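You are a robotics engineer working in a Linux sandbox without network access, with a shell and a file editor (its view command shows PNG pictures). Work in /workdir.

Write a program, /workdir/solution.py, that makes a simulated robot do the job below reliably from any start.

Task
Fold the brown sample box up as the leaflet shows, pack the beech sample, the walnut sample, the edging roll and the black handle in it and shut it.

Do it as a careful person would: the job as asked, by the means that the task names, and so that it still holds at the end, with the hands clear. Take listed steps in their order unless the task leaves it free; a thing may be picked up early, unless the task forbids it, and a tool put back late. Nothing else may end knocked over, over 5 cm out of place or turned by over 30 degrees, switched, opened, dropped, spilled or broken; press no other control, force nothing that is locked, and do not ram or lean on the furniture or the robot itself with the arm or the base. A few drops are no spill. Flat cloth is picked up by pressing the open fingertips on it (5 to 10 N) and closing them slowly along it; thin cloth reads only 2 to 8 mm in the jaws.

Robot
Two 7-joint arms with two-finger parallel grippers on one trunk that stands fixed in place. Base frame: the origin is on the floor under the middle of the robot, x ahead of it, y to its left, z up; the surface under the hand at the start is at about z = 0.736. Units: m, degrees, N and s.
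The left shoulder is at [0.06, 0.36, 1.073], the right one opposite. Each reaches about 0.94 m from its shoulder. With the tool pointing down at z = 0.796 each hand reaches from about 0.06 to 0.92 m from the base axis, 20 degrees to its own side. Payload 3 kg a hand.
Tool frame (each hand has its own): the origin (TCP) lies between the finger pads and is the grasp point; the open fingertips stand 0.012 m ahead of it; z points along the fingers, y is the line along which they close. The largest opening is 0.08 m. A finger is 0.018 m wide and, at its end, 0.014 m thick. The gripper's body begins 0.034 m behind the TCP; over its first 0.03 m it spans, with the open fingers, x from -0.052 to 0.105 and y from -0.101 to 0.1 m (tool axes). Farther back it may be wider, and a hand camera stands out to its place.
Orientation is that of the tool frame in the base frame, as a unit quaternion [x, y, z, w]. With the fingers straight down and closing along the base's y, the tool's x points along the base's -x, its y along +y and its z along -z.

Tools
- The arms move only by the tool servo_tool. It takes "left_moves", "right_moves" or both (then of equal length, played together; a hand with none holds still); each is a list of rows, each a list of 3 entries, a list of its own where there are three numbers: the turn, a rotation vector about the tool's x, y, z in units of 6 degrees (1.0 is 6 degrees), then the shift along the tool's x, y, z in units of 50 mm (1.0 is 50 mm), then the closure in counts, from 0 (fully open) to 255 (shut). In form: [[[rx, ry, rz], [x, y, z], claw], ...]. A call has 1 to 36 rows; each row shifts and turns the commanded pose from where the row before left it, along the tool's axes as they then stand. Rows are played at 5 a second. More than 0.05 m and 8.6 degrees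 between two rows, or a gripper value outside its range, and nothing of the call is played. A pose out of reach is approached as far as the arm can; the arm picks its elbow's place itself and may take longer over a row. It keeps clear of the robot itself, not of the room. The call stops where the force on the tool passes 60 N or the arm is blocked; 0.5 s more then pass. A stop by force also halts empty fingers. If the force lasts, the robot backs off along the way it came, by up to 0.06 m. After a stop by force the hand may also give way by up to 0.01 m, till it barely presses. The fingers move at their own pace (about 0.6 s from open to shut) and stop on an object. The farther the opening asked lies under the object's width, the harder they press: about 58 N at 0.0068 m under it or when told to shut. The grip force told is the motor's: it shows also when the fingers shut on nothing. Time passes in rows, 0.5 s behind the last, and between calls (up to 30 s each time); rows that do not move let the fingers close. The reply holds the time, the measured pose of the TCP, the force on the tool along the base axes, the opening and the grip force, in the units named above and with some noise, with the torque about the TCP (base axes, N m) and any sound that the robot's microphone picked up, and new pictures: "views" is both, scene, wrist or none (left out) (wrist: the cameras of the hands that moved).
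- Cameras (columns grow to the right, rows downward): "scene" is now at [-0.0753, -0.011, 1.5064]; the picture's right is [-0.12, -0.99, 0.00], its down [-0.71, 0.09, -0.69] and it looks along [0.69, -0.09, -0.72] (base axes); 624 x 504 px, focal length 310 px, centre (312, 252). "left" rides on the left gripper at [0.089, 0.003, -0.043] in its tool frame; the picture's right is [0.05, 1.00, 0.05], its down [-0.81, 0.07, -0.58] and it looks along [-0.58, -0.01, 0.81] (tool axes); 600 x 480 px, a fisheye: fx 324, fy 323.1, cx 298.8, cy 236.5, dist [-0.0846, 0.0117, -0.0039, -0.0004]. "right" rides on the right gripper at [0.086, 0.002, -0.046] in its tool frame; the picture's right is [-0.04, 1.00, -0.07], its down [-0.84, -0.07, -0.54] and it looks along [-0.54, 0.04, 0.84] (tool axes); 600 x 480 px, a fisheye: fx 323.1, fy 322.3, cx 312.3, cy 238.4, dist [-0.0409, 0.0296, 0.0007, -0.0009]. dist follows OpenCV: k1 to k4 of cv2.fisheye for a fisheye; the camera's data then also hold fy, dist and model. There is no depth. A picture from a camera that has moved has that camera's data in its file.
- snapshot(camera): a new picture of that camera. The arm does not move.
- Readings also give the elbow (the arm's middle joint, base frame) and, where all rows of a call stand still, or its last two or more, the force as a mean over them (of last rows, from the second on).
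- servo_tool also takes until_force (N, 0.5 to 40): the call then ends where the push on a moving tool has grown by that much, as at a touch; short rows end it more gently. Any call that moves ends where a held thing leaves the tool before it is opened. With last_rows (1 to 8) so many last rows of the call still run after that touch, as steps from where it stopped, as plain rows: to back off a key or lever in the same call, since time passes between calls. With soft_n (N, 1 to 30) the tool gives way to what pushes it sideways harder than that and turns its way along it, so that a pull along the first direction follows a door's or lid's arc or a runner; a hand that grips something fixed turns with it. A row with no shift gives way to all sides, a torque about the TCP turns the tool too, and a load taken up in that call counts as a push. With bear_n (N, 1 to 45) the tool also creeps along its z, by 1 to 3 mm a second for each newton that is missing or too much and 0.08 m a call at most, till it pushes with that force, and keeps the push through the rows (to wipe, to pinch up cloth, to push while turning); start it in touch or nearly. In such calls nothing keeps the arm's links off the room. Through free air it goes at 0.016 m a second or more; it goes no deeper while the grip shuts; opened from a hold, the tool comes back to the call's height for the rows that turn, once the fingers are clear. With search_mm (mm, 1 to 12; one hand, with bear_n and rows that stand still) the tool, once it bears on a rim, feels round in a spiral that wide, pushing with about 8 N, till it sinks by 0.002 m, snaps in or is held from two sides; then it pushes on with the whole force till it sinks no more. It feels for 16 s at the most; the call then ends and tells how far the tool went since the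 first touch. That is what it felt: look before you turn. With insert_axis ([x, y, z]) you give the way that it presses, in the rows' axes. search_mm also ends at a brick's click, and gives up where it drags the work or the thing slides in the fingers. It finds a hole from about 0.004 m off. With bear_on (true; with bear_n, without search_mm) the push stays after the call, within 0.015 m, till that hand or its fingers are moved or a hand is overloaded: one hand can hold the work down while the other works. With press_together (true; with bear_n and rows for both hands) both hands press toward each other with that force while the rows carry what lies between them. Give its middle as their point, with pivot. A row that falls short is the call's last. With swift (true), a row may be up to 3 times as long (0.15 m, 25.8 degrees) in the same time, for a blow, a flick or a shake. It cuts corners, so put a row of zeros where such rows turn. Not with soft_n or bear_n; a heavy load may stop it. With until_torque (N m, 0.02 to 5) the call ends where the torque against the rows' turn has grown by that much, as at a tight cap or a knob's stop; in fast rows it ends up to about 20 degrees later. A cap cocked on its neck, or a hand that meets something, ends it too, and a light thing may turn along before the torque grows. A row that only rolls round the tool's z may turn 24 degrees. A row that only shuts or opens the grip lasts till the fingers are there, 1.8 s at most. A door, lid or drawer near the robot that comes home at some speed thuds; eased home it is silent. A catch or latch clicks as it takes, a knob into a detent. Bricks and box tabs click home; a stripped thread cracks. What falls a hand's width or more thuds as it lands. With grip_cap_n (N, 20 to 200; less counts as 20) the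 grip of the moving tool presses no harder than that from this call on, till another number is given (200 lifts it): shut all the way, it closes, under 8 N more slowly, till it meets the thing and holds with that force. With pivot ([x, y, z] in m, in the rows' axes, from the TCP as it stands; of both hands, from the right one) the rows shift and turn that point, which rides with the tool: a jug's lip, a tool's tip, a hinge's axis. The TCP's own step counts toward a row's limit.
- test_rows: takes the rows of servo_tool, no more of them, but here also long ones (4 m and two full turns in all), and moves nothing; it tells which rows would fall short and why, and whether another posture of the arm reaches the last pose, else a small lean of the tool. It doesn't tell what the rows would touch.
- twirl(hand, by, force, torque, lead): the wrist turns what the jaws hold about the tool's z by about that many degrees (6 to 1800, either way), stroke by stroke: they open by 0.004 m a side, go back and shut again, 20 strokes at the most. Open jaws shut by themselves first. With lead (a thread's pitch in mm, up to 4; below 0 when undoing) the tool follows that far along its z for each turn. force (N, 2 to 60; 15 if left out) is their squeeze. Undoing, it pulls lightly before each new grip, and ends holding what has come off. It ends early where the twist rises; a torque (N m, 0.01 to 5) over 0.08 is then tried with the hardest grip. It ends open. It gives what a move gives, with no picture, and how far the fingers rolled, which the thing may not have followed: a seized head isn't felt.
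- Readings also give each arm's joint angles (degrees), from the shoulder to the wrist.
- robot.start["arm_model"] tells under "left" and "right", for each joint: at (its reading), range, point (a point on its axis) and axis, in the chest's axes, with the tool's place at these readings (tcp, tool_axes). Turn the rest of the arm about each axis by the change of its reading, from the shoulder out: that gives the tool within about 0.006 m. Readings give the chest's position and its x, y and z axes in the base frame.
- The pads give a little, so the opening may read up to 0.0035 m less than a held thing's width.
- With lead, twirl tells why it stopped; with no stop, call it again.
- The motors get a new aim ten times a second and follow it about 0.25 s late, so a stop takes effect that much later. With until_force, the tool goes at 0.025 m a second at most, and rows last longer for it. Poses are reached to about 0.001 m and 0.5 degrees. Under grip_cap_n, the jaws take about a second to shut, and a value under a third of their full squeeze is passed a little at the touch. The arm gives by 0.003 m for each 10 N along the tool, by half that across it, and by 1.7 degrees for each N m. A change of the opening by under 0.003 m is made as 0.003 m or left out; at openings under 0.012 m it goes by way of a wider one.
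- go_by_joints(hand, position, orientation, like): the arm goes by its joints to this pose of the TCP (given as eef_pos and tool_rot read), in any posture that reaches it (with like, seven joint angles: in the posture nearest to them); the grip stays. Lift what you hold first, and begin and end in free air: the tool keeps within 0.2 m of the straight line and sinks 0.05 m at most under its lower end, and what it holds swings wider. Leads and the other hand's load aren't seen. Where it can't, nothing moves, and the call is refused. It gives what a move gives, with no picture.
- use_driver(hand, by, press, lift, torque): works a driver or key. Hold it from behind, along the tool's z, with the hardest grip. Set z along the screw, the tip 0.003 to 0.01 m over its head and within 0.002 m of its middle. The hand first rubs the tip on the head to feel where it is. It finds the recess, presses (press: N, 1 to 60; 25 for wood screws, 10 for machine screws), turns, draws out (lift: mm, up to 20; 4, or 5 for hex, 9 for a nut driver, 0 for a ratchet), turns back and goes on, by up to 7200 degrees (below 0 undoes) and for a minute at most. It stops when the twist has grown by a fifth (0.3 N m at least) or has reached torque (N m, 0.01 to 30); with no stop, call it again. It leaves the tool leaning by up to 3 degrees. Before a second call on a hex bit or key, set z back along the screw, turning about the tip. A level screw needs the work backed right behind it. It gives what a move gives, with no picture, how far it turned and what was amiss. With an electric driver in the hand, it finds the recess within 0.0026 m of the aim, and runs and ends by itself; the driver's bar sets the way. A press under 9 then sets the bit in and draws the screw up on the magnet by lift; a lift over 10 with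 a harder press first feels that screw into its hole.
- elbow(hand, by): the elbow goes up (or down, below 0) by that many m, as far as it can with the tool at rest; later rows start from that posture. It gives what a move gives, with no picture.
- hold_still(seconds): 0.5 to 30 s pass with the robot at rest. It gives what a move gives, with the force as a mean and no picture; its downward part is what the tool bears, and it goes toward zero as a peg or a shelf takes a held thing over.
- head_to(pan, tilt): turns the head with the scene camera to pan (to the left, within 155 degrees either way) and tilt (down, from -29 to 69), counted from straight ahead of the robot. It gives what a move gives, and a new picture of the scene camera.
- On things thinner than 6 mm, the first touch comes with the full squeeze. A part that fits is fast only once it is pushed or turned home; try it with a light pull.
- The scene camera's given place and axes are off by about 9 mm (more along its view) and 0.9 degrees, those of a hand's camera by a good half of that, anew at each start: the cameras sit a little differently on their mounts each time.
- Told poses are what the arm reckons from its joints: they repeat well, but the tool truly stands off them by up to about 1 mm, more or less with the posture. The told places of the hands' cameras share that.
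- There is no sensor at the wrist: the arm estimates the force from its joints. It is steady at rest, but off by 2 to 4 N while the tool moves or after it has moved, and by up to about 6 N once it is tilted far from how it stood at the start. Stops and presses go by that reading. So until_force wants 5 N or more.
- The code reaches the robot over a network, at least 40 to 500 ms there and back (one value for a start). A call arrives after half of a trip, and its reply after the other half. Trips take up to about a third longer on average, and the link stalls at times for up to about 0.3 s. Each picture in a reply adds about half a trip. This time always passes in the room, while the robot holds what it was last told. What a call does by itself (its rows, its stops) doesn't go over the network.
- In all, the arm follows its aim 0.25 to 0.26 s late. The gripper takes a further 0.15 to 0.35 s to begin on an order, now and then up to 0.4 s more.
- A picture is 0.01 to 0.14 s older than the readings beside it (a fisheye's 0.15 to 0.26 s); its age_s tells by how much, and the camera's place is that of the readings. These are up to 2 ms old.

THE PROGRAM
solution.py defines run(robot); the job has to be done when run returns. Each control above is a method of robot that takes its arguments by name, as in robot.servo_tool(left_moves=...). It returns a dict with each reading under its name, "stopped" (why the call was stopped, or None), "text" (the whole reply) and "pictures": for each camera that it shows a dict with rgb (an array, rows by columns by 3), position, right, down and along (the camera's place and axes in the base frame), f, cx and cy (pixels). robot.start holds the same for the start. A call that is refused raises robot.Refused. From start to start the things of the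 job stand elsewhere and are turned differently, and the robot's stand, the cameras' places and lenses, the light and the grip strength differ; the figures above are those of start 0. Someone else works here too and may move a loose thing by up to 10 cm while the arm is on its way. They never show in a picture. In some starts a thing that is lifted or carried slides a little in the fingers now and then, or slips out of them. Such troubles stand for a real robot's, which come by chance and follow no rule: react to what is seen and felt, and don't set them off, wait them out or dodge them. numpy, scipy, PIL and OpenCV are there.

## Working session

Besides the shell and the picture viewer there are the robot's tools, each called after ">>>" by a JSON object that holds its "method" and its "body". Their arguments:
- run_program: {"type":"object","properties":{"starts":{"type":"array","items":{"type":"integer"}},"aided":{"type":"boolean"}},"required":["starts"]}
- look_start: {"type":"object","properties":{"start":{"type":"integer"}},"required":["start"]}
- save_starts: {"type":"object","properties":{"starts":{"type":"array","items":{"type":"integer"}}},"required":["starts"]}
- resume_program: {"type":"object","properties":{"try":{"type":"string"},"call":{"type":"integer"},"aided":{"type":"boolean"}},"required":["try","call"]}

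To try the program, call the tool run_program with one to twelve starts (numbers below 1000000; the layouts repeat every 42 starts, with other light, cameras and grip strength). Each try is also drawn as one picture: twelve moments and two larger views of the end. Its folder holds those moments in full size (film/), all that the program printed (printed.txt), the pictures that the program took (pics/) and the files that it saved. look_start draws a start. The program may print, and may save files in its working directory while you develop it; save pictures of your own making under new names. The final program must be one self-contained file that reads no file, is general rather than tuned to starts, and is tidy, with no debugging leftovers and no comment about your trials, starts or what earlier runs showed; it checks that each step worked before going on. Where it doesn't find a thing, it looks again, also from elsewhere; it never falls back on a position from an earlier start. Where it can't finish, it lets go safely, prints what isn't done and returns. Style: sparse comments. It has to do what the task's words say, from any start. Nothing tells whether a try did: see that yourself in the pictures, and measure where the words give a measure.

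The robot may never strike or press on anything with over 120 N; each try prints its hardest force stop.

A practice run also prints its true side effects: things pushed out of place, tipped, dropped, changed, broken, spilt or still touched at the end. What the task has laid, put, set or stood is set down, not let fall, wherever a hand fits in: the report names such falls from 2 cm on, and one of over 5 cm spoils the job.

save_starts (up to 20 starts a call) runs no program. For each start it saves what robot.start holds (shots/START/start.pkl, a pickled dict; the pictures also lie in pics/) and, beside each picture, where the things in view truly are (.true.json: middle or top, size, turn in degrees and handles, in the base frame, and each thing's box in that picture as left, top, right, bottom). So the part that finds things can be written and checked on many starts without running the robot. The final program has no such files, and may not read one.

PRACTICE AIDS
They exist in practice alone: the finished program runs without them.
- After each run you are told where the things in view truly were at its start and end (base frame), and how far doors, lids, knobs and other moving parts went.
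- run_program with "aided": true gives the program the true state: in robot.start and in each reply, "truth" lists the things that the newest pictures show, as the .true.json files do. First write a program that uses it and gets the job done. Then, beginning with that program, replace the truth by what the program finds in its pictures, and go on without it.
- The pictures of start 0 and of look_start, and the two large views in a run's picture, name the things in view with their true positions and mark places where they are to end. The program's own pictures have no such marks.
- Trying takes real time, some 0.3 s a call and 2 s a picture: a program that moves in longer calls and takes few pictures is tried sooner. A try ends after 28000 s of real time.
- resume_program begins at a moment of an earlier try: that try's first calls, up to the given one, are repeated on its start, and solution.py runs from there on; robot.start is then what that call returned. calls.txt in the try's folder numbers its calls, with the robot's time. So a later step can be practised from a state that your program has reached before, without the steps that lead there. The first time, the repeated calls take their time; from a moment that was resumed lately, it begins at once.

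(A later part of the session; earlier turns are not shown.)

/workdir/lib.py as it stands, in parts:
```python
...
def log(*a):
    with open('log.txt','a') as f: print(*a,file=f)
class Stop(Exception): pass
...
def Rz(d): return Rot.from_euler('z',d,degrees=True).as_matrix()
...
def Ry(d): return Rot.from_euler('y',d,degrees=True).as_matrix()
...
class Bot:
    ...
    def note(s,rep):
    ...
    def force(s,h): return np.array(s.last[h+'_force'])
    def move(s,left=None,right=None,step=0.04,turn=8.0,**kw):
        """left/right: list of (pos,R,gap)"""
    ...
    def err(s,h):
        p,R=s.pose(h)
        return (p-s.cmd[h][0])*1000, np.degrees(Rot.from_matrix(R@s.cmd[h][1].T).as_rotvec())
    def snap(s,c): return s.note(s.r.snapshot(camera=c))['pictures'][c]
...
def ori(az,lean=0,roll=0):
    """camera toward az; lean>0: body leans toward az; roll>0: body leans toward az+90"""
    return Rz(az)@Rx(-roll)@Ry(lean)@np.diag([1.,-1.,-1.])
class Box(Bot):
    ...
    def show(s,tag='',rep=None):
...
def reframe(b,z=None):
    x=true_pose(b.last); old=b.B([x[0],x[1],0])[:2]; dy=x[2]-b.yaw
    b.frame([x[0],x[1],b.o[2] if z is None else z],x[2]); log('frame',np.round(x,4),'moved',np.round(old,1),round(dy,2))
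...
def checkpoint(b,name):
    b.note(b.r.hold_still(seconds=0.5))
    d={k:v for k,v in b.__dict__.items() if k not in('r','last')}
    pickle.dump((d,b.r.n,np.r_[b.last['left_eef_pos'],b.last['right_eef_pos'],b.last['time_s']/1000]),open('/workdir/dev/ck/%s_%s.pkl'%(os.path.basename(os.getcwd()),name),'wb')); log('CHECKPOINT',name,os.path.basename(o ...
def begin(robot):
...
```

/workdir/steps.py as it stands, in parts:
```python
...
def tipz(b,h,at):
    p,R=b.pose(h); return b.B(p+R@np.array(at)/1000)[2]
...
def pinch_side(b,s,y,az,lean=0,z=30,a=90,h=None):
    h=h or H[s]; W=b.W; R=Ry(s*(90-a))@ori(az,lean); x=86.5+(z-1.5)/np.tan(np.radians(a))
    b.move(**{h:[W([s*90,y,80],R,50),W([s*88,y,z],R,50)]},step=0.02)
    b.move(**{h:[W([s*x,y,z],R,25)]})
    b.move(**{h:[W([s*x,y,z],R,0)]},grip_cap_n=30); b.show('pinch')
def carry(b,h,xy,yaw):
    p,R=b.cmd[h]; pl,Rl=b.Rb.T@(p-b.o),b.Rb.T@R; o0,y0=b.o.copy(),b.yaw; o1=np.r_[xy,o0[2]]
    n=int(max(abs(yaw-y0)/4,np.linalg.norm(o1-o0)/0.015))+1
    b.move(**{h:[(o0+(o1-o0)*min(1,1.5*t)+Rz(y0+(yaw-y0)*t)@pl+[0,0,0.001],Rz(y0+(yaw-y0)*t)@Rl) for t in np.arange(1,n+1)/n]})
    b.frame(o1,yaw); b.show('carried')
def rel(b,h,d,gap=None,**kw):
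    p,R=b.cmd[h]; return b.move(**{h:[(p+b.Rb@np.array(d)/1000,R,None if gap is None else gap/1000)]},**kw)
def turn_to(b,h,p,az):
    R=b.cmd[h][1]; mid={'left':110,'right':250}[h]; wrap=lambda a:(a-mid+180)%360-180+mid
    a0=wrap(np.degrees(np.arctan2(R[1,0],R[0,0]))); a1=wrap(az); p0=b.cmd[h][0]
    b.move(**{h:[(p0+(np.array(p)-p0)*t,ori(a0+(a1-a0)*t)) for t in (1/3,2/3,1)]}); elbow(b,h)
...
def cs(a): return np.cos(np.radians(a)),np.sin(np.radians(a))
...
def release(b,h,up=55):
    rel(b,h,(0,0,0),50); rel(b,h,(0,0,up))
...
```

```bash
cd /workdir; cat >> steps.py <<'E'
def hold(b,h,xy,R,push,at=(0,0,12),gap=30):
    W=b.W
    b.move(**{h:[W([*xy,100],R,gap,at),W([*xy,12],R,gap,at)]})
    b.move(**{h:[W([*xy,0],R,gap,at)]},step=0.0015)
    z=tipz(b,h,at); b.o[2]+=(z-3)/1000
    b.move(**{h:[W([*xy,-12],R,gap,at)]},step=0.004); b.show('hold %.1f'%z)
    F=b.Rb.T@b.force(h); rel(b,h,((F[0]+push[0]*3)/3.5,(F[1]+push[1]*3)/3.5,(F[2]-35)/3),step=0.003)
def raise_panel(b,h,o,phi,w,az,top=161,dwell=7):
    """hinge through o (box mm), panel points to phi; az camera direction in box frame"""
    Q=Rz(phi); a=az-phi; e=-1 if np.sin(np.radians(a))>0 else 1; at=(0,e*14,12)
    L=lambda x,z,r=0:b.W(np.r_[o,0]+Q@[x,0,z],Q@Ry(r)@ori(a),0,at)
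    b.move(**{h:[L(w+10,100),L(w+10,8)]})
    b.move(**{h:[L(w+10,-2)]},step=0.0012); z=tipz(b,h,at); b.show('table %.1f'%z)
    r=w-4
    b.move(**{h:[L(w+7,z-0.5),L(r,z-1.2)]},step=0.003); b.show('pre')
    A=lambda t,r:L(r*cs(t)[0]+3*cs(t)[1],z-1.2+r*cs(t)[1],t*0.15)
    b.move(**{h:[A(t,r) for t in np.arange(6,49,6)]+[A(48,r)]*12}); b.show('lift')
    if (Q.T@b.Rb.T@b.err(h)[0])[0]<1: raise Stop('slip')
    b.move(**{h:[A(36,r+2),A(26,r+6),L(w+6,12,8),L(w+4,6,12)]}); b.show('set')
    P=lambda a,r,ro:L(r*cs(a)[0]+1.5*cs(a)[1],1.5+r*cs(a)[1]-1.5*cs(a)[0],ro)
    r=w-11
    b.move(**{h:[L(w-6,7,15),P(20,r+2,18),P(35,r,22),P(50,r,24),P(65,r,24),P(80,r,26),P(95,r,28),P(110,r,28),P(125,r,28),P(140,r,24)]},step=0.006); b.show('140')
    b.move(**{h:[P(150,r+1,22),P(top,r+2,20)]},step=0.003); b.show('top')
    b.note(b.r.hold_still(seconds=dwell))
    b.move(**{h:[P(140,r+2,24),P(120,r+2,26),P(100,r+2,26),P(80,r+2,26),L(19,r+2,25)]},step=0.01)
    b.move(**{h:[L(29,80,10)]}); b.show('rest')
def wings(b):
    W=b.W
    turn_to(b,'left',[0.45,0.45,b.o[2]+0.2],180); reframe(b)
    pinch_side(b,-1,0,90); carry(b,'right',(0.66,0.10),100); release(b,'right',70); b.snap('scene'); b.note(b.r.hold_still(seconds=0.5)); reframe(b)
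    turn_to(b,'right',W([-160,195,120],ori(0))[0],b.yaw+90)
    turn_to(b,'left',W([35,225,120],ori(0))[0],b.yaw+0)
    hold(b,'left',(35,225),ori(0),(-1,0))
    raise_panel(b,'right',(-81.9,205),180,42.1,90,163)
    rel(b,'left',(0,0,110)); turn_to(b,'left',W([170,240,120],ori(0))[0],b.yaw+90); reframe(b)
    turn_to(b,'right',W([-30,200,120],ori(0))[0],b.yaw+180)
    hold(b,'right',(-30,200),ori(180),(1,0))
    raise_panel(b,'left',(81.9,240),0,42.1,90,170)
    rel(b,'left',(100,0,50)); rel(b,'right',(0,0,100)); reframe(b)
def flap(b):
    W=b.W
    turn_to(b,'left',[0.45,0.45,b.o[2]+0.2],180)
    turn_to(b,'right',W([-86,0,120],ori(0))[0],b.yaw+270); pinch_side(b,-1,0,270)
    carry(b,'right',(0.55,0.0),10); release(b,'right',70); b.snap('scene'); b.note(b.r.hold_still(seconds=0.5)); reframe(b)
    turn_to(b,'right',W([0,170,120],ori(0))[0],b.yaw+270)
    hold(b,'right',(0,170),ori(270),(0,1))
    turn_to(b,'left',W([0,345,120],ori(0))[0],b.yaw+180)
    raise_panel(b,'left',(0,284.1),90,41.9,180,180)
    rel(b,'left',(0,100,50)); rel(b,'right',(0,0,100)); reframe(b)
E
cat > solution.py <<'E'
import sys
sys.path.insert(0,'/workdir')
from steps import *
def run(robot):
    b=begin(robot); b.lax=0
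    try:
        wings(b); checkpoint(b,'wings'); flap(b); checkpoint(b,'flap'); b.snap('scene'); b.snap('left')
    except Stop as e: log('stopped',e)
E
```

```text
(no output)
```

>>> {"method": "resume_program", "body": {"try": "038_start40", "call": 148, "aided": true}}

```text
start 40: the program ran to its end; ended at 357 s after 22 calls; force stops 0; side effects: sb box lid is still touched; picture: runs/039_start40/film.png
truly, at the start (base frame, m): brown sample box middle [0.54, -0.037, 0.733], turned 81.0 degrees; beech sample middle [0.827, -0.225, 0.74], turned 172.0 degrees; brown sample box inside top [0.538, -0.037, 0.735], turned 81.0 degrees; walnut sample middle [0.571, -0.335, 0.74], turned -32.0 degrees; edging roll middle [0.662, -0.399, 0.741], turned -72.0 degrees; black handle middle [0.83, -0.351, 0.738], turned -22.0 degrees; brown sample box right front ear middle [0.663, 0.057, 0.733], turned to -0.0 degrees (shut 90.0, open 0.0); brown sample box front wall middle [0.645, -0.053, 0.733], turned to -0.0 degrees (shut 90.0, open 0.0); brown sample box wall top middle [0.673, -0.057, 0.733], turned to -0.0 degrees (shut 90.0, open 0.0); brown sample box inner wall middle [0.7, -0.061, 0.733], turned to -0.0 degrees (shut 90.0, open 0.0); brown sample box right side middle [0.556, 0.073, 0.733], turned to 0.0 degrees (shut 90.0, open 0.0); brown sample box left front ear middle [0.63, -0.163, 0.733], turned to -0.0 degrees (shut 90.0, open 0.0); brown sample box left side middle [0.523, -0.147, 0.733], turned to 0.0 degrees (shut 90.0, open 0.0); aerial coupler middle [0.507, -0.64, 0.751], turned -94.0 degrees; brown sample box right back ear middle [0.452, 0.088, 0.733], turned to 0.0 degrees (shut 90.0, open 0.0); leaflet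 middle [0.969, 0.043, 0.865], turned -93.0 degrees
truly, at the end (base frame, m): brown sample box middle [0.661, 0.099, 0.734], turned 100.0 degrees; beech sample middle [0.827, -0.225, 0.74], turned 172.0 degrees; brown sample box inside top [0.66, 0.099, 0.735], turned 100.0 degrees; walnut sample middle [0.571, -0.335, 0.74], turned -32.0 degrees; edging roll middle [0.662, -0.399, 0.741], turned -72.0 degrees; black handle middle [0.83, -0.351, 0.738], turned -22.0 degrees; brown sample box lid middle [0.457, 0.064, 0.733], turned to 0.0 degrees (shut 90.0, open 0.0); brown sample box left lid wing middle [0.472, -0.036, 0.733], turned to 0.0 degrees (shut 90.0, open 0.0); brown sample box right lid wing middle [0.437, 0.162, 0.734], turned to 0.3 degrees (shut 90.0, open 0.0); brown sample box lid flap middle [0.362, 0.047, 0.733], turned to 0.1 degrees (shut 90.0, open 0.0); brown sample box back wall middle [0.557, 0.081, 0.733], turned to -0.0 degrees (shut 90.0, open 0.0); brown sample box left back ear middle [0.595, 0.028, 0.758], turned to 91.6 degrees (shut 90.0, open 0.0); brown sample box right back ear middle [0.575, 0.144, 0.758], turned to 91.6 degrees (shut 90.0, open 0.0); brown sample box left side middle [0.676, 0.014, 0.758], turned to 89.9 degrees (shut 90.0, open 0.0); brown sample box right side middle [0.646, 0.184, 0.758], turned to 90.4 degrees (shut 90.0, open 0.0); brown sample box inner wall middle [0.735, 0.112, 0.759], turned to 92.7 degrees (shut 90.0, open 0.0)
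truly, parts that move: brown sample box right front ear turns from 90 (shut) to 0 (open) degrees: -0 at the start, -0 to 91.4 on the way, 89.6 at the end; brown sample box front wall turns from 90 (shut) to 0 (open) degrees: -0 at the start, -0 to 90.6 on the way, 89.4 at the end; brown sample box wall top turns from 90 (shut) to 0 (open) degrees: -0 at the start, -0 to 97.9 on the way, 86.5 at the end; brown sample box inner wall turns from 90 (shut) to 0 (open) degrees: -0 at the start, -0 to 111.1 on the way, 92.7 at the end; brown sample box right side turns from 90 (shut) to 0 (open) degrees: 0 at the start, 0 to 90.4 on the way, 90.4 at the end; brown sample box left front ear turns from 90 (shut) to 0 (open) degrees: -0 at the start, -0 to -0 on the way, -0 at the end; brown sample box left side turns from 90 (shut) to 0 (open) degrees: 0 at the start, 0 to 90 on the way, 89.9 at the end; brown sample box right back ear turns from 90 (shut) to 0 (open) degrees: 0 at the start, 0 to 91.8 on the way, 91.6 at the end
```

```bash
cd /workdir; dev/p
```

```text
== /workdir/runs/039_start40
resumed 038_start40_front.pkl
frame [  0.5004   0.139  127.912 ] moved [-1.   0.7] -0.12
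pinch t324 box -0 -0 1 y0 t0 r:g2.9
carried t327 r:e -0.6 -2.0 0.1
frame [ 0.6612  0.0994 99.9717] moved [-0.8 -1.1] -0.03
hold 2.4 t344 l:e 0.0 -0.3 14.7 l:F 9 7 43 r:e -0.3 -0.8 0.8
table 0.6 t350 l:e -1.7 -2.2 12.1 l:F 2 -2 32 r:e -0.4 -1.2 2.7 r:F -1 4 7
pre t352 r:e -1.8 -1.3 1.2 r:F -6 1 6
lift t356 r:e 0.1 -1.9 0.6 r:F 0 0 -1
stopped slip
```

```bash
cd /workdir; cat runs/039_start40/calls.txt | tail -8; grep -h "^pre\|^lift\|^table" runs/029_start40/log.txt runs/030_start40/log.txt; cat > solution.py <<'E'
import sys
sys.path.insert(0,'/workdir')
from steps import *
def run(robot):
    b=begin(robot); b.lax=0
    try:
        W=b.W
        turn_to(b,'left',[0.45,0.45,b.o[2]+0.2],180); reframe(b)
        pinch_side(b,-1,0,90); carry(b,'right',(0.66,0.10),100); release(b,'right',70); b.snap('scene'); b.note(b.r.hold_still(seconds=0.5)); reframe(b)
        turn_to(b,'right',W([-160,195,120],ori(0))[0],b.yaw+90)
        turn_to(b,'left',W([35,225,120],ori(0))[0],b.yaw+0)
        hold(b,'left',(35,225),ori(0),(-1,0)); checkpoint(b,'held')
        h='right'; o=(-81.9,205); phi=180; w=42.1; az=90
        Q=Rz(phi); a=az-phi; e=-1 if np.sin(np.radians(a))>0 else 1; at=(0,e*14,12)
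        L=lambda x,z,r=0:b.W(np.r_[o,0]+Q@[x,0,z],Q@Ry(r)@ori(a),0,at)
        b.move(**{h:[L(w+10,100),L(w+10,8)]})
        b.move(**{h:[L(w+10,-2)]},step=0.0012); z=tipz(b,h,at); b.show('table %.1f'%z)
        for d in (4,2,0,-2,-4):
            b.move(**{h:[L(w+d,z-0.5)]},step=0.003); log(d,Q.T@b.Rb.T@b.err(h)[0],Q.T@b.Rb.T@b.force(h),b.last['right_finger_gap'])
        b.snap('right')
        r=w-4
        A=lambda t,r:L(r*cs(t)[0]+3*cs(t)[1],z-1.2+r*cs(t)[1],t*0.15)
        for t in (3,6,9,12,15,18,24):
            b.move(**{h:[A(t,r)]}); log(t,b.T['left lid wing']['now'],Q.T@b.Rb.T@b.err(h)[0],Q.T@b.Rb.T@b.force(h))
            if t in (6,12,18): b.snap('right')
    except Stop as e: log('stopped',e)
E
```

```text
163 340.3 s servo_tool
164 342.6 s servo_tool
165 344.2 s servo_tool
166 345.4 s servo_tool
167 347.2 s servo_tool
168 349.7 s servo_tool
169 351.8 s servo_tool
170 356.5 s servo_tool
table -0.1 t18 r:e 0.4 -0.1 1.9
pre t20 r:e -2.5 0.0 1.5 r:F -8 4 6
lift t24 Ls=41 r:e -3.0 -0.3 0.5 r:F -10 1 1
table -0.5 t81 l:e 0.1 -0.1 1.5
pre t83 l:e 2.8 0.2 1.3 l:F 11 -1 5
lift t87 Rs=41 l:F 9 -1 2
```

>>> {"method": "resume_program", "body": {"try": "038_start40", "call": 148, "aided": true}}

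```text
start 40: the program ran to its end; ended at 365 s after 37 calls; force stops 0; side effects: sb box lid is still touched; picture: runs/040_start40/film.png
truly, at the start (base frame, m): brown sample box middle [0.54, -0.037, 0.733], turned 81.0 degrees; beech sample middle [0.827, -0.225, 0.74], turned 172.0 degrees; brown sample box inside top [0.538, -0.037, 0.735], turned 81.0 degrees; walnut sample middle [0.571, -0.335, 0.74], turned -32.0 degrees; edging roll middle [0.662, -0.399, 0.741], turned -72.0 degrees; black handle middle [0.83, -0.351, 0.738], turned -22.0 degrees; brown sample box right front ear middle [0.663, 0.057, 0.733], turned to -0.0 degrees (shut 90.0, open 0.0); brown sample box front wall middle [0.645, -0.053, 0.733], turned to -0.0 degrees (shut 90.0, open 0.0); brown sample box wall top middle [0.673, -0.057, 0.733], turned to -0.0 degrees (shut 90.0, open 0.0); brown sample box inner wall middle [0.7, -0.061, 0.733], turned to -0.0 degrees (shut 90.0, open 0.0); brown sample box right side middle [0.556, 0.073, 0.733], turned to 0.0 degrees (shut 90.0, open 0.0); brown sample box left front ear middle [0.63, -0.163, 0.733], turned to -0.0 degrees (shut 90.0, open 0.0); brown sample box left side middle [0.523, -0.147, 0.733], turned to 0.0 degrees (shut 90.0, open 0.0); aerial coupler middle [0.507, -0.64, 0.751], turned -94.0 degrees; brown sample box right back ear middle [0.452, 0.088, 0.733], turned to 0.0 degrees (shut 90.0, open 0.0); leaflet middle [0.969, 0.043, 0.865], turned -93.0 degrees
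truly, at the end (base frame, m): brown sample box middle [0.661, 0.099, 0.734], turned 100.0 degrees; beech sample middle [0.827, -0.225, 0.74], turned 172.0 degrees; brown sample box inside top [0.66, 0.099, 0.735], turned 100.0 degrees; walnut sample middle [0.571, -0.335, 0.74], turned -32.0 degrees; edging roll middle [0.662, -0.399, 0.741], turned -72.0 degrees; black handle middle [0.83, -0.351, 0.738], turned -22.0 degrees; brown sample box lid middle [0.457, 0.064, 0.733], turned to 0.0 degrees (shut 90.0, open 0.0); brown sample box left lid wing middle [0.472, -0.036, 0.734], turned to 0.2 degrees (shut 90.0, open 0.0); brown sample box right lid wing middle [0.437, 0.162, 0.734], turned to 0.3 degrees (shut 90.0, open 0.0); brown sample box lid flap middle [0.362, 0.047, 0.733], turned to 0.1 degrees (shut 90.0, open 0.0); brown sample box back wall middle [0.557, 0.081, 0.733], turned to -0.0 degrees (shut 90.0, open 0.0); brown sample box left back ear middle [0.595, 0.028, 0.758], turned to 91.6 degrees (shut 90.0, open 0.0); brown sample box right back ear middle [0.575, 0.144, 0.758], turned to 91.6 degrees (shut 90.0, open 0.0); brown sample box left side middle [0.676, 0.014, 0.758], turned to 89.9 degrees (shut 90.0, open 0.0); brown sample box right side middle [0.646, 0.184, 0.758], turned to 90.4 degrees (shut 90.0, open 0.0); brown sample box inner wall middle [0.735, 0.112, 0.759], turned to 92.7 degrees (shut 90.0, open 0.0)
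truly, parts that move: brown sample box right front ear turns from 90 (shut) to 0 (open) degrees: -0 at the start, -0 to 89.6 on the way, 89.6 at the end; brown sample box front wall turns from 90 (shut) to 0 (open) degrees: -0 at the start, -0 to 89.4 on the way, 89.4 at the end; brown sample box wall top turns from 90 (shut) to 0 (open) degrees: -0 at the start, -0 to 86.5 on the way, 86.5 at the end; brown sample box inner wall turns from 90 (shut) to 0 (open) degrees: -0 at the start, -0 to 92.7 on the way, 92.7 at the end; brown sample box right side turns from 90 (shut) to 0 (open) degrees: 0 at the start, 0 to 90.4 on the way, 90.4 at the end; brown sample box left front ear turns from 90 (shut) to 0 (open) degrees: -0 at the start, -0 to 89.6 on the way, 89.6 at the end; brown sample box left side turns from 90 (shut) to 0 (open) degrees: 0 at the start, 0 to 89.9 on the way, 89.9 at the end; brown sample box right back ear turns from 90 (shut) to 0 (open) degrees: 0 at the start, 0 to 91.6 on the way, 91.6 at the end
```

```bash
cd /workdir; dev/p; python3 - <<'E'
import glob
from PIL import Image
fs=sorted(glob.glob('/workdir/runs/040*/pics/*right.png'))[-4:]
W=Image.new('RGB',(1280,320))
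for i,f in enumerate(fs): W.paste(Image.open(f).rotate(180).crop((200,40,360,200)).resize((320,320),Image.LANCZOS),(i*320,0))
W.save('/workdir/dev/m.png')
E
```

```text
== /workdir/runs/040_start40
resumed 038_start40_front.pkl
frame [  0.5004   0.139  127.9086] moved [-1.   0.7] -0.13
pinch t324 box -0 -0 1 y0 t0 r:g2.9
carried t327 r:e -0.6 -2.0 0.1
frame [  0.6612   0.0994 100.056 ] moved [-0.8 -1.1] 0.06
hold 2.2 t344 l:e -0.0 -1.0 14.7 l:F 10 7 43 r:e -0.1 -0.6 0.6
CHECKPOINT held 040_start40 call 167
table 0.6 t351 l:e -2.0 -2.7 12.1 l:F 3 -1 35 r:e -0.4 -1.3 2.7 r:F -1 3 7
4 [-0.1702  1.6044  0.9582] [ 0.8624 -0.8639  1.2   ] 0.0
2 [0.1782 0.8816 0.9582] [ 0.1208 -1.037   0.7   ] 0.0
0 [0.8633 0.9117 0.6582] [ 1.5342 -1.0845  2.3   ] 0.0
-2 [0.4478 1.0354 1.0582] [ 0.2192 -1.0545  0.1   ] 0.0
-4 [1.3186 1.5403 0.6582] [ 3.5035 -1.4338  2.5   ] 0.0
3 1.4 [1.12   1.5403 0.4745] [ 3.7242 -0.762   0.2   ]
6 4.1 [1.027  1.5403 0.397 ] [ 4.2577 -0.0441 -1.1   ]
9 6.9 [1.1205 1.4244 0.4312] [ 3.8289 -0.1712 -1.    ]
12 0.2 [0.1902 1.8134 0.8824] [ 0.0112 -0.5098  0.5   ]
15 0.2 [-0.4859  0.754   0.7561] [-0.1746 -0.9846  0.4   ]
18 0.2 [0.687  1.518  0.8574] [-0.243   0.3478  1.7   ]
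24 0.2 [0.1398 0.4649 0.7642] [1.3562 0.7751 1.4   ]
```

View /workdir/dev/m.png

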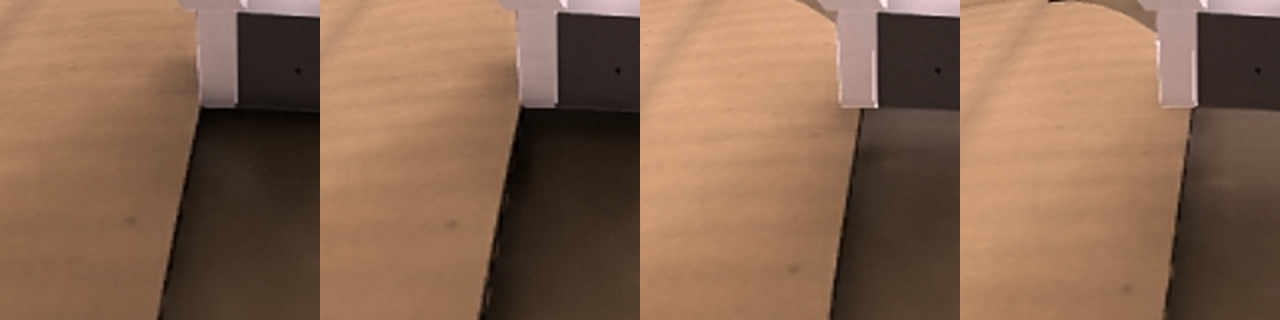

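```bash
cd /workdir; python3 - <<'E'
s=open('steps.py').read()
s=s.replace("""    L=lambda x,z,r=0:b.W(np.r_[o,0]+Q@[x,0,z],Q@Ry(r)@ori(a),0,at)
""","""    dx=0; L=lambda x,z,r=0:b.W(np.r_[o,0]+Q@[x+dx,0,z],Q@Ry(r)@ori(a),0,at)
""")
s=s.replace("""    b.move(**{h:[L(w+7,z-0.5),L(r,z-1.2)]},step=0.003); b.show('pre')
    A=lambda t,r:L(r*cs""","""    b.move(**{h:[L(w+7,z-0.5)]},step=0.003); x=w-2; u=b.Rb@Q[:,0]; F0=b.force(h)@u
    for k in range(6):
        b.move(**{h:[L(x,z-1.0)]},step=0.003); e=b.err(h)[0]@u; F=b.force(h)@u-F0; d=(e+F/3.4)/2; log('feel %.1f %.1f %.1f'%(x-w,e,F))
        if d>3: break
        x-=3.9-max(d,0)
    dx=x+e-w; r=x-dx; b.show('pre %.1f'%dx)
    A=lambda t,r:L(r*cs""")
s=s.replace("""    hold(b,'left',(35,225),ori(0),(-1,0))
""","""    hold(b,'left',(35,225),ori(0),(-1,0))
def wings2(b):
    W=b.W
""")
open('steps.py','w').write(s)
E
cat > solution.py <<'E'
import sys
sys.path.insert(0,'/workdir')
from steps import *
def run(robot):
    b=begin(robot); b.lax=0
    try:
        wings2(b); checkpoint(b,'wings'); flap(b); checkpoint(b,'flap'); b.snap('scene'); b.snap('left')
    except Stop as e: log('stopped',e)
E
```

```text
(no output)
```

>>> {"method": "resume_program", "body": {"try": "040_start40", "call": 167, "aided": true}}

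```text
start 40: the program ran to its end; ended at 373 s after 13 calls; force stops 1, the hardest at 72 N; side effects: sb box lid is still touched; picture: runs/041_start40/film.png
truly, at the start (base frame, m): brown sample box middle [0.54, -0.037, 0.733], turned 81.0 degrees; beech sample middle [0.827, -0.225, 0.74], turned 172.0 degrees; brown sample box inside top [0.538, -0.037, 0.735], turned 81.0 degrees; walnut sample middle [0.571, -0.335, 0.74], turned -32.0 degrees; edging roll middle [0.662, -0.399, 0.741], turned -72.0 degrees; black handle middle [0.83, -0.351, 0.738], turned -22.0 degrees; brown sample box right front ear middle [0.663, 0.057, 0.733], turned to -0.0 degrees (shut 90.0, open 0.0); brown sample box front wall middle [0.645, -0.053, 0.733], turned to -0.0 degrees (shut 90.0, open 0.0); brown sample box wall top middle [0.673, -0.057, 0.733], turned to -0.0 degrees (shut 90.0, open 0.0); brown sample box inner wall middle [0.7, -0.061, 0.733], turned to -0.0 degrees (shut 90.0, open 0.0); brown sample box right side middle [0.556, 0.073, 0.733], turned to 0.0 degrees (shut 90.0, open 0.0); brown sample box left front ear middle [0.63, -0.163, 0.733], turned to -0.0 degrees (shut 90.0, open 0.0); brown sample box left side middle [0.523, -0.147, 0.733], turned to 0.0 degrees (shut 90.0, open 0.0); aerial coupler middle [0.507, -0.64, 0.751], turned -94.0 degrees; brown sample box right back ear middle [0.452, 0.088, 0.733], turned to 0.0 degrees (shut 90.0, open 0.0); leaflet middle [0.969, 0.043, 0.865], turned -93.0 degrees
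truly, at the end (base frame, m): brown sample box middle [0.666, 0.107, 0.734], turned 99.0 degrees; beech sample middle [0.827, -0.225, 0.74], turned 172.0 degrees; brown sample box inside top [0.664, 0.106, 0.735], turned 99.0 degrees; walnut sample middle [0.571, -0.335, 0.74], turned -32.0 degrees; edging roll middle [0.662, -0.399, 0.741], turned -72.0 degrees; black handle middle [0.83, -0.351, 0.738], turned -22.0 degrees; brown sample box lid middle [0.461, 0.074, 0.733], turned to 0.0 degrees (shut 90.0, open 0.0); brown sample box left lid wing middle [0.472, -0.012, 0.752], turned to 76.0 degrees (shut 90.0, open 0.0); brown sample box right lid wing middle [0.442, 0.173, 0.734], turned to 0.3 degrees (shut 90.0, open 0.0); brown sample box lid flap middle [0.366, 0.059, 0.734], turned to 0.2 degrees (shut 90.0, open 0.0); brown sample box back wall middle [0.561, 0.09, 0.733], turned to -0.0 degrees (shut 90.0, open 0.0); brown sample box left back ear middle [0.599, 0.036, 0.758], turned to 91.5 degrees (shut 90.0, open 0.0); brown sample box right back ear middle [0.58, 0.153, 0.758], turned to 91.5 degrees (shut 90.0, open 0.0); brown sample box left side middle [0.68, 0.021, 0.758], turned to 89.9 degrees (shut 90.0, open 0.0); brown sample box right side middle [0.652, 0.192, 0.758], turned to 90.4 degrees (shut 90.0, open 0.0); brown sample box inner wall middle [0.74, 0.119, 0.759], turned to 92.7 degrees (shut 90.0, open 0.0)
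truly, parts that move: brown sample box right front ear turns from 90 (shut) to 0 (open) degrees: -0 at the start, -0 to 89.6 on the way, 89.6 at the end; brown sample box front wall turns from 90 (shut) to 0 (open) degrees: -0 at the start, -0 to 89.4 on the way, 89.4 at the end; brown sample box wall top turns from 90 (shut) to 0 (open) degrees: -0 at the start, -0 to 86.5 on the way, 86.5 at the end; brown sample box inner wall turns from 90 (shut) to 0 (open) degrees: -0 at the start, -0 to 92.7 on the way, 92.7 at the end; brown sample box right side turns from 90 (shut) to 0 (open) degrees: 0 at the start, 0 to 90.4 on the way, 90.4 at the end; brown sample box left front ear turns from 90 (shut) to 0 (open) degrees: -0 at the start, -0 to 89.6 on the way, 89.6 at the end; brown sample box left side turns from 90 (shut) to 0 (open) degrees: 0 at the start, 0 to 89.9 on the way, 89.9 at the end; brown sample box right back ear turns from 90 (shut) to 0 (open) degrees: 0 at the start, 0 to 91.6 on the way, 91.5 at the end
```

```bash
cd /workdir; dev/p
```

```text
== /workdir/runs/041_start40
resumed 040_start40_held.pkl
table 0.8 t351 l:e -2.3 -2.5 12.2 l:F 3 -1 35 r:e -0.5 -1.0 2.9 r:F -1 2 6
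feel -2.0 0.4 1.6
feel -5.5 2.8 5.2
feel -7.2 4.3 9.5
pre -2.9 t356 r:e -4.3 -1.5 1.5 r:F -9 2 5
lift t361 Lw=43
set t362 Lw=20 r:e -0.1 -1.0 1.3 r:F -1 0 1
140 t367 Lw=135 r:e -2.6 -2.2 3.5 r:F -8 0 5
top t369 Lw=140 box 2 -0 2 y-0 t0 l:e -0.4 -2.6 12.2 l:F 12 1 34 r:e -3.0 -5.1 15.8 r:F -47 -6 29
SHORT right ['left_joint angles: [16.1, 28.5, 12.9, 142.3, -27.0, 8.9, -25.9]', 'right_joint angles: [-13.8, 38.7, 44.0, 134.6, 26.7, 10.0, -16.3]']
short t373 Lw=76 box 7 -6 2 y-1 t0 l:e 0.8 -2.9 12.7 l:F 4 -2 5 r:e -2.4 -6.1 9.4 r:F -1 -1 1
stopped short
```

```bash
cd /workdir; tail -5 runs/041_start40/calls.txt; ls runs/041_start40/film; cat runs/041_start40/printed.txt
```

```text
176 367.0 s servo_tool
177 368.8 s servo_tool
178 369.8 s hold_still
179 372.6 s servo_tool
180 372.9 s snapshot
00_313s.png
01_313s.png
02_330s.png
03_330s.png
04_349s.png
05_349s.png
06_367s.png
07_367s.png
08_373s.png
09_373s.png
10_373s.png
11_373s.png
```

View /workdir/runs/041_start40/film.png

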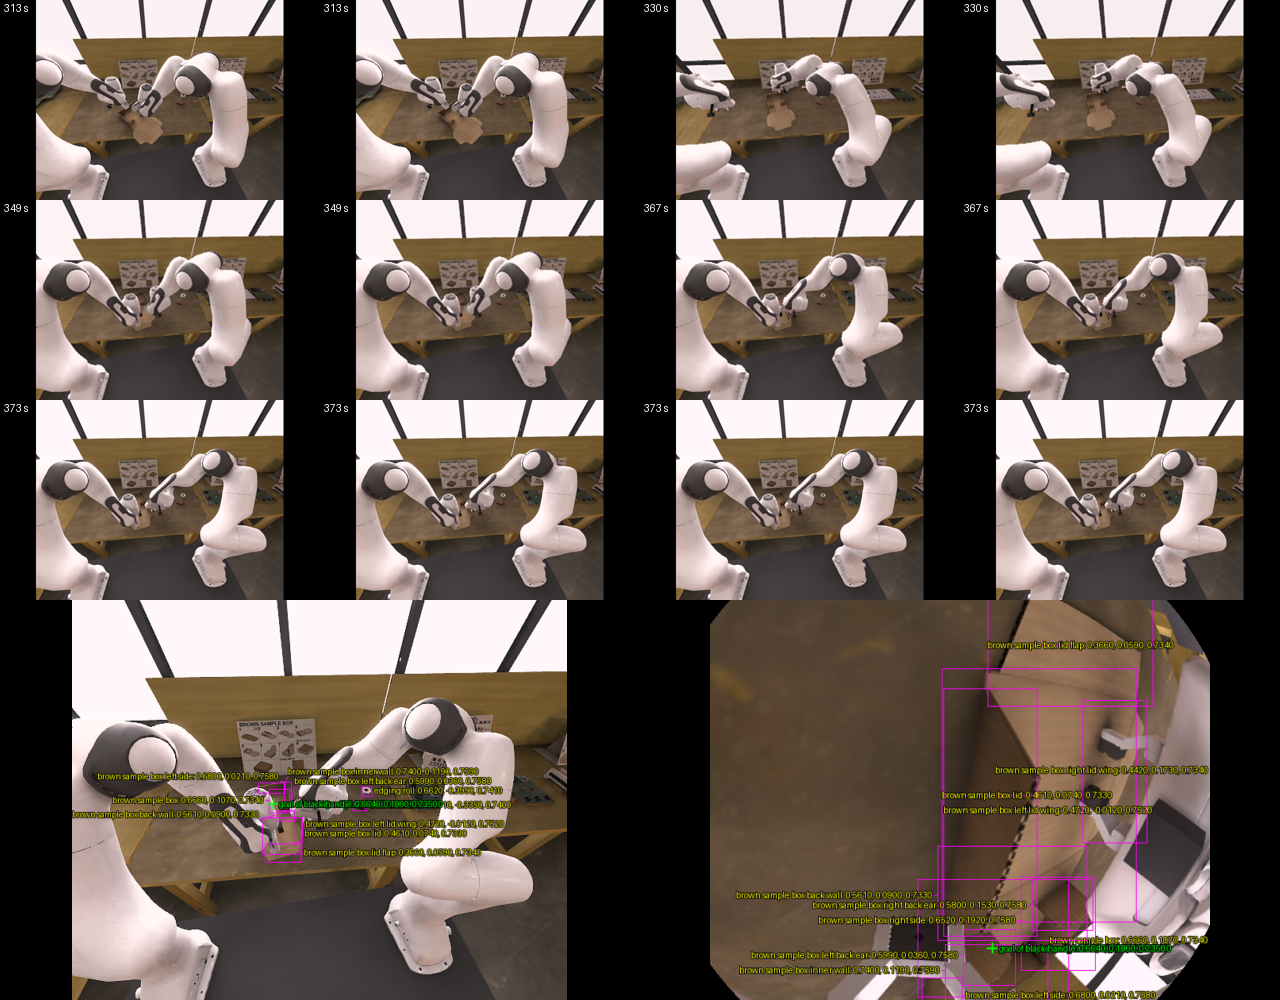

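```bash
cd /workdir; python3 - <<'E'
s=open('steps.py').read()
s=s.replace("""P(125,r,28),P(140,r,24)]},step=0.006); b.show('140')
    b.move(**{h:[P(150,r+1,22),P(top,r+2,20)]},step=0.003); b.show('top')
    b.note(b.r.hold_still(seconds=dwell))""","""P(125,r,28)]},step=0.006); b.show('125')
    for a_ in np.arange(130,top+1,5):
        b.move(**{h:[P(a_,r+1,24)]},step=0.003); b.show('a%d'%a_); log('   ',b.Rb.T@b.force(h),b.Rb.T@np.array(b.last[h+'_wrist_torque']))
        if np.linalg.norm(b.force(h))>22: break
    b.snap(h)
    b.note(b.r.hold_still(seconds=dwell))""")
open('steps.py','w').write(s)
E
cat > solution.py <<'E'
import sys
sys.path.insert(0,'/workdir')
from steps import *
def run(robot):
    b=begin(robot); b.lax=0
    try:
        rel(b,'left',(0,0,60)); hold(b,'left',(70,205),ori(0,20),(-1,0),at=(9,0,12))
        raise_panel(b,'right',(-81.9,205),180,42.1,90,170)
    except Stop as e: log('stopped',e)
E
```

```text
(no output)
```

>>> {"method": "resume_program", "body": {"try": "040_start40", "call": 167, "aided": true}}

```text
start 40: the program ran to its end; ended at 396 s after 27 calls; force stops 0; side effects: sb box lid is still touched; picture: runs/042_start40/film.png
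truly, at the start (base frame, m): brown sample box middle [0.54, -0.037, 0.733], turned 81.0 degrees; beech sample middle [0.827, -0.225, 0.74], turned 172.0 degrees; brown sample box inside top [0.538, -0.037, 0.735], turned 81.0 degrees; walnut sample middle [0.571, -0.335, 0.74], turned -32.0 degrees; edging roll middle [0.662, -0.399, 0.741], turned -72.0 degrees; black handle middle [0.83, -0.351, 0.738], turned -22.0 degrees; brown sample box right front ear middle [0.663, 0.057, 0.733], turned to -0.0 degrees (shut 90.0, open 0.0); brown sample box front wall middle [0.645, -0.053, 0.733], turned to -0.0 degrees (shut 90.0, open 0.0); brown sample box wall top middle [0.673, -0.057, 0.733], turned to -0.0 degrees (shut 90.0, open 0.0); brown sample box inner wall middle [0.7, -0.061, 0.733], turned to -0.0 degrees (shut 90.0, open 0.0); brown sample box right side middle [0.556, 0.073, 0.733], turned to 0.0 degrees (shut 90.0, open 0.0); brown sample box left front ear middle [0.63, -0.163, 0.733], turned to -0.0 degrees (shut 90.0, open 0.0); brown sample box left side middle [0.523, -0.147, 0.733], turned to 0.0 degrees (shut 90.0, open 0.0); aerial coupler middle [0.507, -0.64, 0.751], turned -94.0 degrees; brown sample box right back ear middle [0.452, 0.088, 0.733], turned to 0.0 degrees (shut 90.0, open 0.0); leaflet middle [0.969, 0.043, 0.865], turned -93.0 degrees
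truly, at the end (base frame, m): brown sample box middle [0.661, 0.1, 0.734], turned 100.0 degrees; beech sample middle [0.827, -0.225, 0.74], turned 172.0 degrees; brown sample box inside top [0.659, 0.099, 0.735], turned 100.0 degrees; walnut sample middle [0.571, -0.335, 0.74], turned -32.0 degrees; edging roll middle [0.662, -0.399, 0.741], turned -72.0 degrees; black handle middle [0.83, -0.351, 0.738], turned -22.0 degrees; brown sample box right lid wing middle [0.436, 0.163, 0.734], turned to 1.6 degrees (shut 90.0, open 0.0); brown sample box lid middle [0.457, 0.064, 0.733], turned to 0.1 degrees (shut 90.0, open 0.0); brown sample box left lid wing middle [0.467, -0.015, 0.752], turned to 98.2 degrees (shut 90.0, open 0.0); brown sample box back wall middle [0.556, 0.081, 0.734], turned to -0.1 degrees (shut 90.0, open 0.0); brown sample box lid flap middle [0.362, 0.047, 0.733], turned to 0.1 degrees (shut 90.0, open 0.0); brown sample box right back ear middle [0.574, 0.144, 0.758], turned to 91.6 degrees (shut 90.0, open 0.0); brown sample box left back ear middle [0.595, 0.028, 0.758], turned to 91.6 degrees (shut 90.0, open 0.0); brown sample box right side middle [0.646, 0.185, 0.758], turned to 90.4 degrees (shut 90.0, open 0.0); brown sample box left side middle [0.676, 0.014, 0.758], turned to 89.9 degrees (shut 90.0, open 0.0); brown sample box inner wall middle [0.734, 0.113, 0.759], turned to 92.7 degrees (shut 90.0, open 0.0)
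truly, parts that move: brown sample box right front ear turns from 90 (shut) to 0 (open) degrees: -0 at the start, -0 to 89.6 on the way, 89.6 at the end; brown sample box front wall turns from 90 (shut) to 0 (open) degrees: -0 at the start, -0 to -0 on the way, -0 at the end; brown sample box wall top turns from 90 (shut) to 0 (open) degrees: -0 at the start, -0 to 86.5 on the way, 86.5 at the end; brown sample box inner wall turns from 90 (shut) to 0 (open) degrees: -0 at the start, -0 to 92.7 on the way, 92.7 at the end; brown sample box right side turns from 90 (shut) to 0 (open) degrees: 0 at the start, 0 to 90.4 on the way, 90.4 at the end; brown sample box left front ear turns from 90 (shut) to 0 (open) degrees: -0 at the start, -0 to 89.6 on the way, 89.6 at the end; brown sample box left side turns from 90 (shut) to 0 (open) degrees: 0 at the start, 0 to 89.9 on the way, 89.9 at the end; brown sample box right back ear turns from 90 (shut) to 0 (open) degrees: 0 at the start, 0 to 91.6 on the way, 91.6 at the end
```

```bash
cd /workdir; dev/p
```

```text
== /workdir/runs/042_start40
resumed 040_start40_held.pkl
hold 3.2 t354 l:F 3 7 46
table 0.6 t359 l:e -0.4 -2.9 10.9 l:F 3 -0 34 r:e -0.1 -1.9 2.6 r:F -3 2 6
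feel -2.0 0.6 4.6
feel -4.9 2.0 7.0
feel -6.8 3.7 9.3
pre -3.1 t364 r:e -3.7 -1.2 1.2 r:F -10 0 5
lift t368 Rw=2 Lw=43
set t370 Lw=20 r:e -0.0 -1.4 1.1 r:F -2 -0 -1
125 t374 Lw=123 r:e -1.9 -2.0 2.1 r:F -5 -0 3
a130 t375 Lw=128
    [-4.9644  0.0679  1.6   ] [ 0.0677 -0.1339  0.11  ]
a135 t376 Lw=133
    [-5.7473 -0.9105  1.2   ] [ 0.0311 -0.168   0.04  ]
a140 t377 Lw=138
    [-6.3856 -2.2191  0.8   ] [-0.0511 -0.1737  0.08  ]
a145 t378 Lw=143
    [-5.0532 -2.1507  1.    ] [-0.0268 -0.2085  0.06  ]
a150 t379 Lw=148
    [-4.3149  0.8667  1.5   ] [-0.171  -0.1626  0.04  ]
a155 t380 Lw=153 r:F -5 0 0
    [-4.8946  0.4617  0.3   ] [-0.0117 -0.1807  0.1   ]
a160 t381 Lw=156 r:F -5 1 3
    [-5.3694  0.6475  3.5   ] [ 0.0591 -0.0105  0.12  ]
a165 t382 Lw=160 r:e -2.7 -2.1 4.4 r:F -7 2 7
    [-6.6257  1.5812  7.1   ] [0.0829 0.0665 0.06  ]
a170 t383 Lw=164 r:e -3.2 -2.2 6.3 r:F -9 2 11
    [-9.1334  2.3306 11.4   ] [0.0881 0.0961 0.16  ]
rest t396 Lw=98 r:e -0.9 -0.9 0.4 r:F 1 0 0
```

```bash
cd /workdir; python3 - <<'E'
s=open('steps.py').read()
s=s.replace("""    for a_ in np.arange(130,top+1,5):
        b.move(**{h:[P(a_,r+1,24)]},step=0.003); b.show('a%d'%a_); log('   ',b.Rb.T@b.force(h),b.Rb.T@np.array(b.last[h+'_wrist_torque']))
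        if np.linalg.norm(b.force(h))>22: break
    b.snap(h)
""","""    b.move(**{h:[P(140,r+1,24),P(150,r+1,24)]},step=0.003)
    for a_ in np.arange(top,150,-10)[::-1]:
        b.move(**{h:[P(a_,r+1,24)]},step=0.003); b.show('a%d'%a_)
        if np.linalg.norm(b.force(h))>22: break
""")
s=s.replace("""    raise_panel(b,'right',(-81.9,205),180,42.1,90,163)""","""    rel(b,'left',(0,0,60)); hold(b,'left',(70,205),ori(0,20),(-1,0),at=(9,0,12))
    raise_panel(b,'right',(-81.9,205),180,42.1,90,158)""")
s=s.replace("""    hold(b,'right',(-30,200),ori(180),(1,0))
    raise_panel(b,'left',(81.9,240),0,42.1,90,170)""","""    hold(b,'right',(-50,160),ori(180,15),(1,0),at=(9,0,12))
    raise_panel(b,'left',(81.9,245),0,42.1,90,158)""")
s=s.replace("hold(b,'right',(0,170),ori(270),(0,1))","hold(b,'right',(0,145),ori(270,10),(0,1),at=(9,0,12))")
open('steps.py','w').write(s)
E
cat > solution.py <<'E'
import sys
sys.path.insert(0,'/workdir')
from steps import *
def run(robot):
    b=begin(robot); b.lax=0
    try:
        wings2(b); checkpoint(b,'wings'); flap(b); checkpoint(b,'flap'); b.snap('scene'); b.snap('left')
    except Stop as e: log('stopped',e)
E
```

```text
(no output)
```

>>> {"method": "resume_program", "body": {"try": "040_start40", "call": 167, "aided": true}}

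```text
start 40: the program ran to its end; ended at 525 s after 85 calls; force stops 0; side effects: none; picture: runs/043_start40/film.png
truly, at the start (base frame, m): brown sample box middle [0.54, -0.037, 0.733], turned 81.0 degrees; beech sample middle [0.827, -0.225, 0.74], turned 172.0 degrees; brown sample box inside top [0.538, -0.037, 0.735], turned 81.0 degrees; walnut sample middle [0.571, -0.335, 0.74], turned -32.0 degrees; edging roll middle [0.662, -0.399, 0.741], turned -72.0 degrees; black handle middle [0.83, -0.351, 0.738], turned -22.0 degrees; brown sample box right front ear middle [0.663, 0.057, 0.733], turned to -0.0 degrees (shut 90.0, open 0.0); brown sample box front wall middle [0.645, -0.053, 0.733], turned to -0.0 degrees (shut 90.0, open 0.0); brown sample box wall top middle [0.673, -0.057, 0.733], turned to -0.0 degrees (shut 90.0, open 0.0); brown sample box inner wall middle [0.7, -0.061, 0.733], turned to -0.0 degrees (shut 90.0, open 0.0); brown sample box right side middle [0.556, 0.073, 0.733], turned to 0.0 degrees (shut 90.0, open 0.0); brown sample box left front ear middle [0.63, -0.163, 0.733], turned to -0.0 degrees (shut 90.0, open 0.0); brown sample box left side middle [0.523, -0.147, 0.733], turned to 0.0 degrees (shut 90.0, open 0.0); aerial coupler middle [0.507, -0.64, 0.751], turned -94.0 degrees; brown sample box right back ear middle [0.452, 0.088, 0.733], turned to 0.0 degrees (shut 90.0, open 0.0); leaflet middle [0.969, 0.043, 0.865], turned -93.0 degrees
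truly, at the end (base frame, m): brown sample box middle [0.55, 0.0, 0.734], turned 10.0 degrees; beech sample middle [0.827, -0.225, 0.74], turned 172.0 degrees; brown sample box inside top [0.55, 0.002, 0.735], turned 10.0 degrees; walnut sample middle [0.571, -0.335, 0.74], turned -32.0 degrees; black handle middle [0.83, -0.351, 0.738], turned -22.0 degrees; brown sample box back wall middle [0.531, 0.105, 0.734], turned to -0.0 degrees (shut 90.0, open 0.0); brown sample box lid middle [0.513, 0.204, 0.733], turned to 0.0 degrees (shut 90.0, open 0.0); brown sample box left back ear middle [0.479, 0.066, 0.757], turned to 91.5 degrees (shut 90.0, open 0.0); brown sample box right back ear middle [0.594, 0.087, 0.758], turned to 91.5 degrees (shut 90.0, open 0.0); brown sample box left lid wing middle [0.432, 0.193, 0.752], turned to 92.1 degrees (shut 90.0, open 0.0); brown sample box right lid wing middle [0.592, 0.222, 0.752], turned to 92.2 degrees (shut 90.0, open 0.0); brown sample box lid flap middle [0.5, 0.275, 0.753], turned to 102.9 degrees (shut 90.0, open 0.0); brown sample box left side middle [0.465, -0.015, 0.758], turned to 91.5 degrees (shut 90.0, open 0.0); brown sample box right side middle [0.635, 0.015, 0.758], turned to 90.3 degrees (shut 90.0, open 0.0); brown sample box wall top middle [0.564, -0.077, 0.783], turned to 86.5 degrees (shut 90.0, open 0.0); brown sample box inner wall middle [0.563, -0.073, 0.759], turned to 92.7 degrees (shut 90.0, open 0.0)
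truly, parts that move: brown sample box right front ear turns from 90 (shut) to 0 (open) degrees: -0 at the start, -0 to -0 on the way, -0 at the end; brown sample box front wall turns from 90 (shut) to 0 (open) degrees: -0 at the start, -0 to 89.4 on the way, 89.4 at the end; brown sample box wall top turns from 90 (shut) to 0 (open) degrees: -0 at the start, -0 to 86.5 on the way, 86.5 at the end; brown sample box inner wall turns from 90 (shut) to 0 (open) degrees: -0 at the start, -0 to 92.7 on the way, 92.7 at the end; brown sample box right side turns from 90 (shut) to 0 (open) degrees: 0 at the start, 0 to 90.4 on the way, 90.3 at the end; brown sample box left front ear turns from 90 (shut) to 0 (open) degrees: -0 at the start, -0 to 89.6 on the way, 89.6 at the end; brown sample box left side turns from 90 (shut) to 0 (open) degrees: 0 at the start, 0 to 91.6 on the way, 91.5 at the end; brown sample box right back ear turns from 90 (shut) to 0 (open) degrees: 0 at the start, 0 to 91.6 on the way, 91.5 at the end
```

```bash
cd /workdir; dev/p
```

```text
== /workdir/runs/043_start40
resumed 040_start40_held.pkl
hold 3.2 t354 l:F 3 7 47
table 0.6 t359 l:e -0.6 -2.2 10.8 l:F 4 3 35 r:e -0.3 -1.2 2.6 r:F -1 1 6
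feel -2.0 0.9 1.9
feel -5.1 2.3 5.6
feel -7.1 4.0 9.8
pre -3.1 t364 r:e -4.0 -1.1 1.2 r:F -10 0 5
lift t369 Rw=2 Lw=42
set t371 Lw=20 r:e -0.3 -1.6 0.8 r:F -1 1 0
125 t375 Lw=124 r:e -1.6 -2.1 1.9 r:F -6 0 2
a158 t378 Lw=155
rest t390 Lw=92 l:F 2 -1 33 r:e 0.1 -0.8 0.8 r:F -1 1 2
frame [  0.6601   0.1001 100.0176] moved [0.9 1. ] -0.04
hold 4.0 t406 l:e -0.4 0.5 0.4 l:F 0 -1 0 r:e -0.1 -2.7 14.2 r:F -3 6 27
table -0.8 t411 Ls=91 l:F 2 -2 5 r:e 0.1 -4.4 16.7 r:F -4 4 33
feel -2.0 0.1 1.5
feel -5.6 3.5 10.3
pre -2.1 t415 l:e 3.5 0.4 1.0 l:F 12 -2 5
lift t420 Rw=44 l:e 1.9 0.6 0.3 l:F 9 -2 1
set t421 Rw=21 l:e -0.2 0.0 0.7 l:F -0 -3 2
125 t426 Rw=124 l:e 0.9 -0.1 0.5 l:F 7 -0 2
a158 t428 Rw=155 l:F 5 -2 6
rest t440 Rw=92 l:e 0.5 -0.6 1.4 l:F 1 -2 -1
frame [ 0.6601  0.0999 99.9738] moved [-0.2  0. ] -0.04
CHECKPOINT wings 043_start40 call 211
pinch t459 l:e -0.8 -0.2 2.2 r:e -0.1 -1.2 2.3 r:F -1 2 2 r:g2.6
carried t464 box -1 1 1 y0 t0 l:e 0.2 -0.8 2.2 l:F 2 3 1 r:e 1.0 -0.6 1.4 r:F 0 -3 2
frame [ 0.5504  0.0008 10.3046] moved [0.5 0.7] 0.3
hold 2.7 t478 r:e 1.7 -0.8 14.6 r:F -11 -9 29
table -0.3 t486 r:e 4.8 0.8 16.7 r:F -2 -4 28
feel -2.0 -0.0 -0.9
feel -5.9 3.4 6.5
feel -7.2 4.4 9.9
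pre -2.7 t491 l:e 0.5 4.4 2.0 l:F 1 11 0
lift t496 Fl=45 l:e 0.4 2.7 3.1 l:F 5 7 2
set t498 Fl=22 l:e 0.2 -0.3 2.1 l:F 2 0 2
125 t502 Fl=123 l:e 0.1 1.1 2.2 l:F 3 3 1
a160 t505 Fl=156 l:F -1 2 5
a170 t506 Fl=172 l:e 0.1 0.4 5.1 l:F 0 3 11
a180 t507 l:e 0.0 1.2 9.4 l:F -3 4 25
rest t519 Fl=103 l:e 0.4 -0.5 2.1 l:F 3 0 -1
frame [ 0.5499 -0.0001 10.3088] moved [-0.6 -0.8] 0.0
CHECKPOINT flap 043_start40 call 250
```

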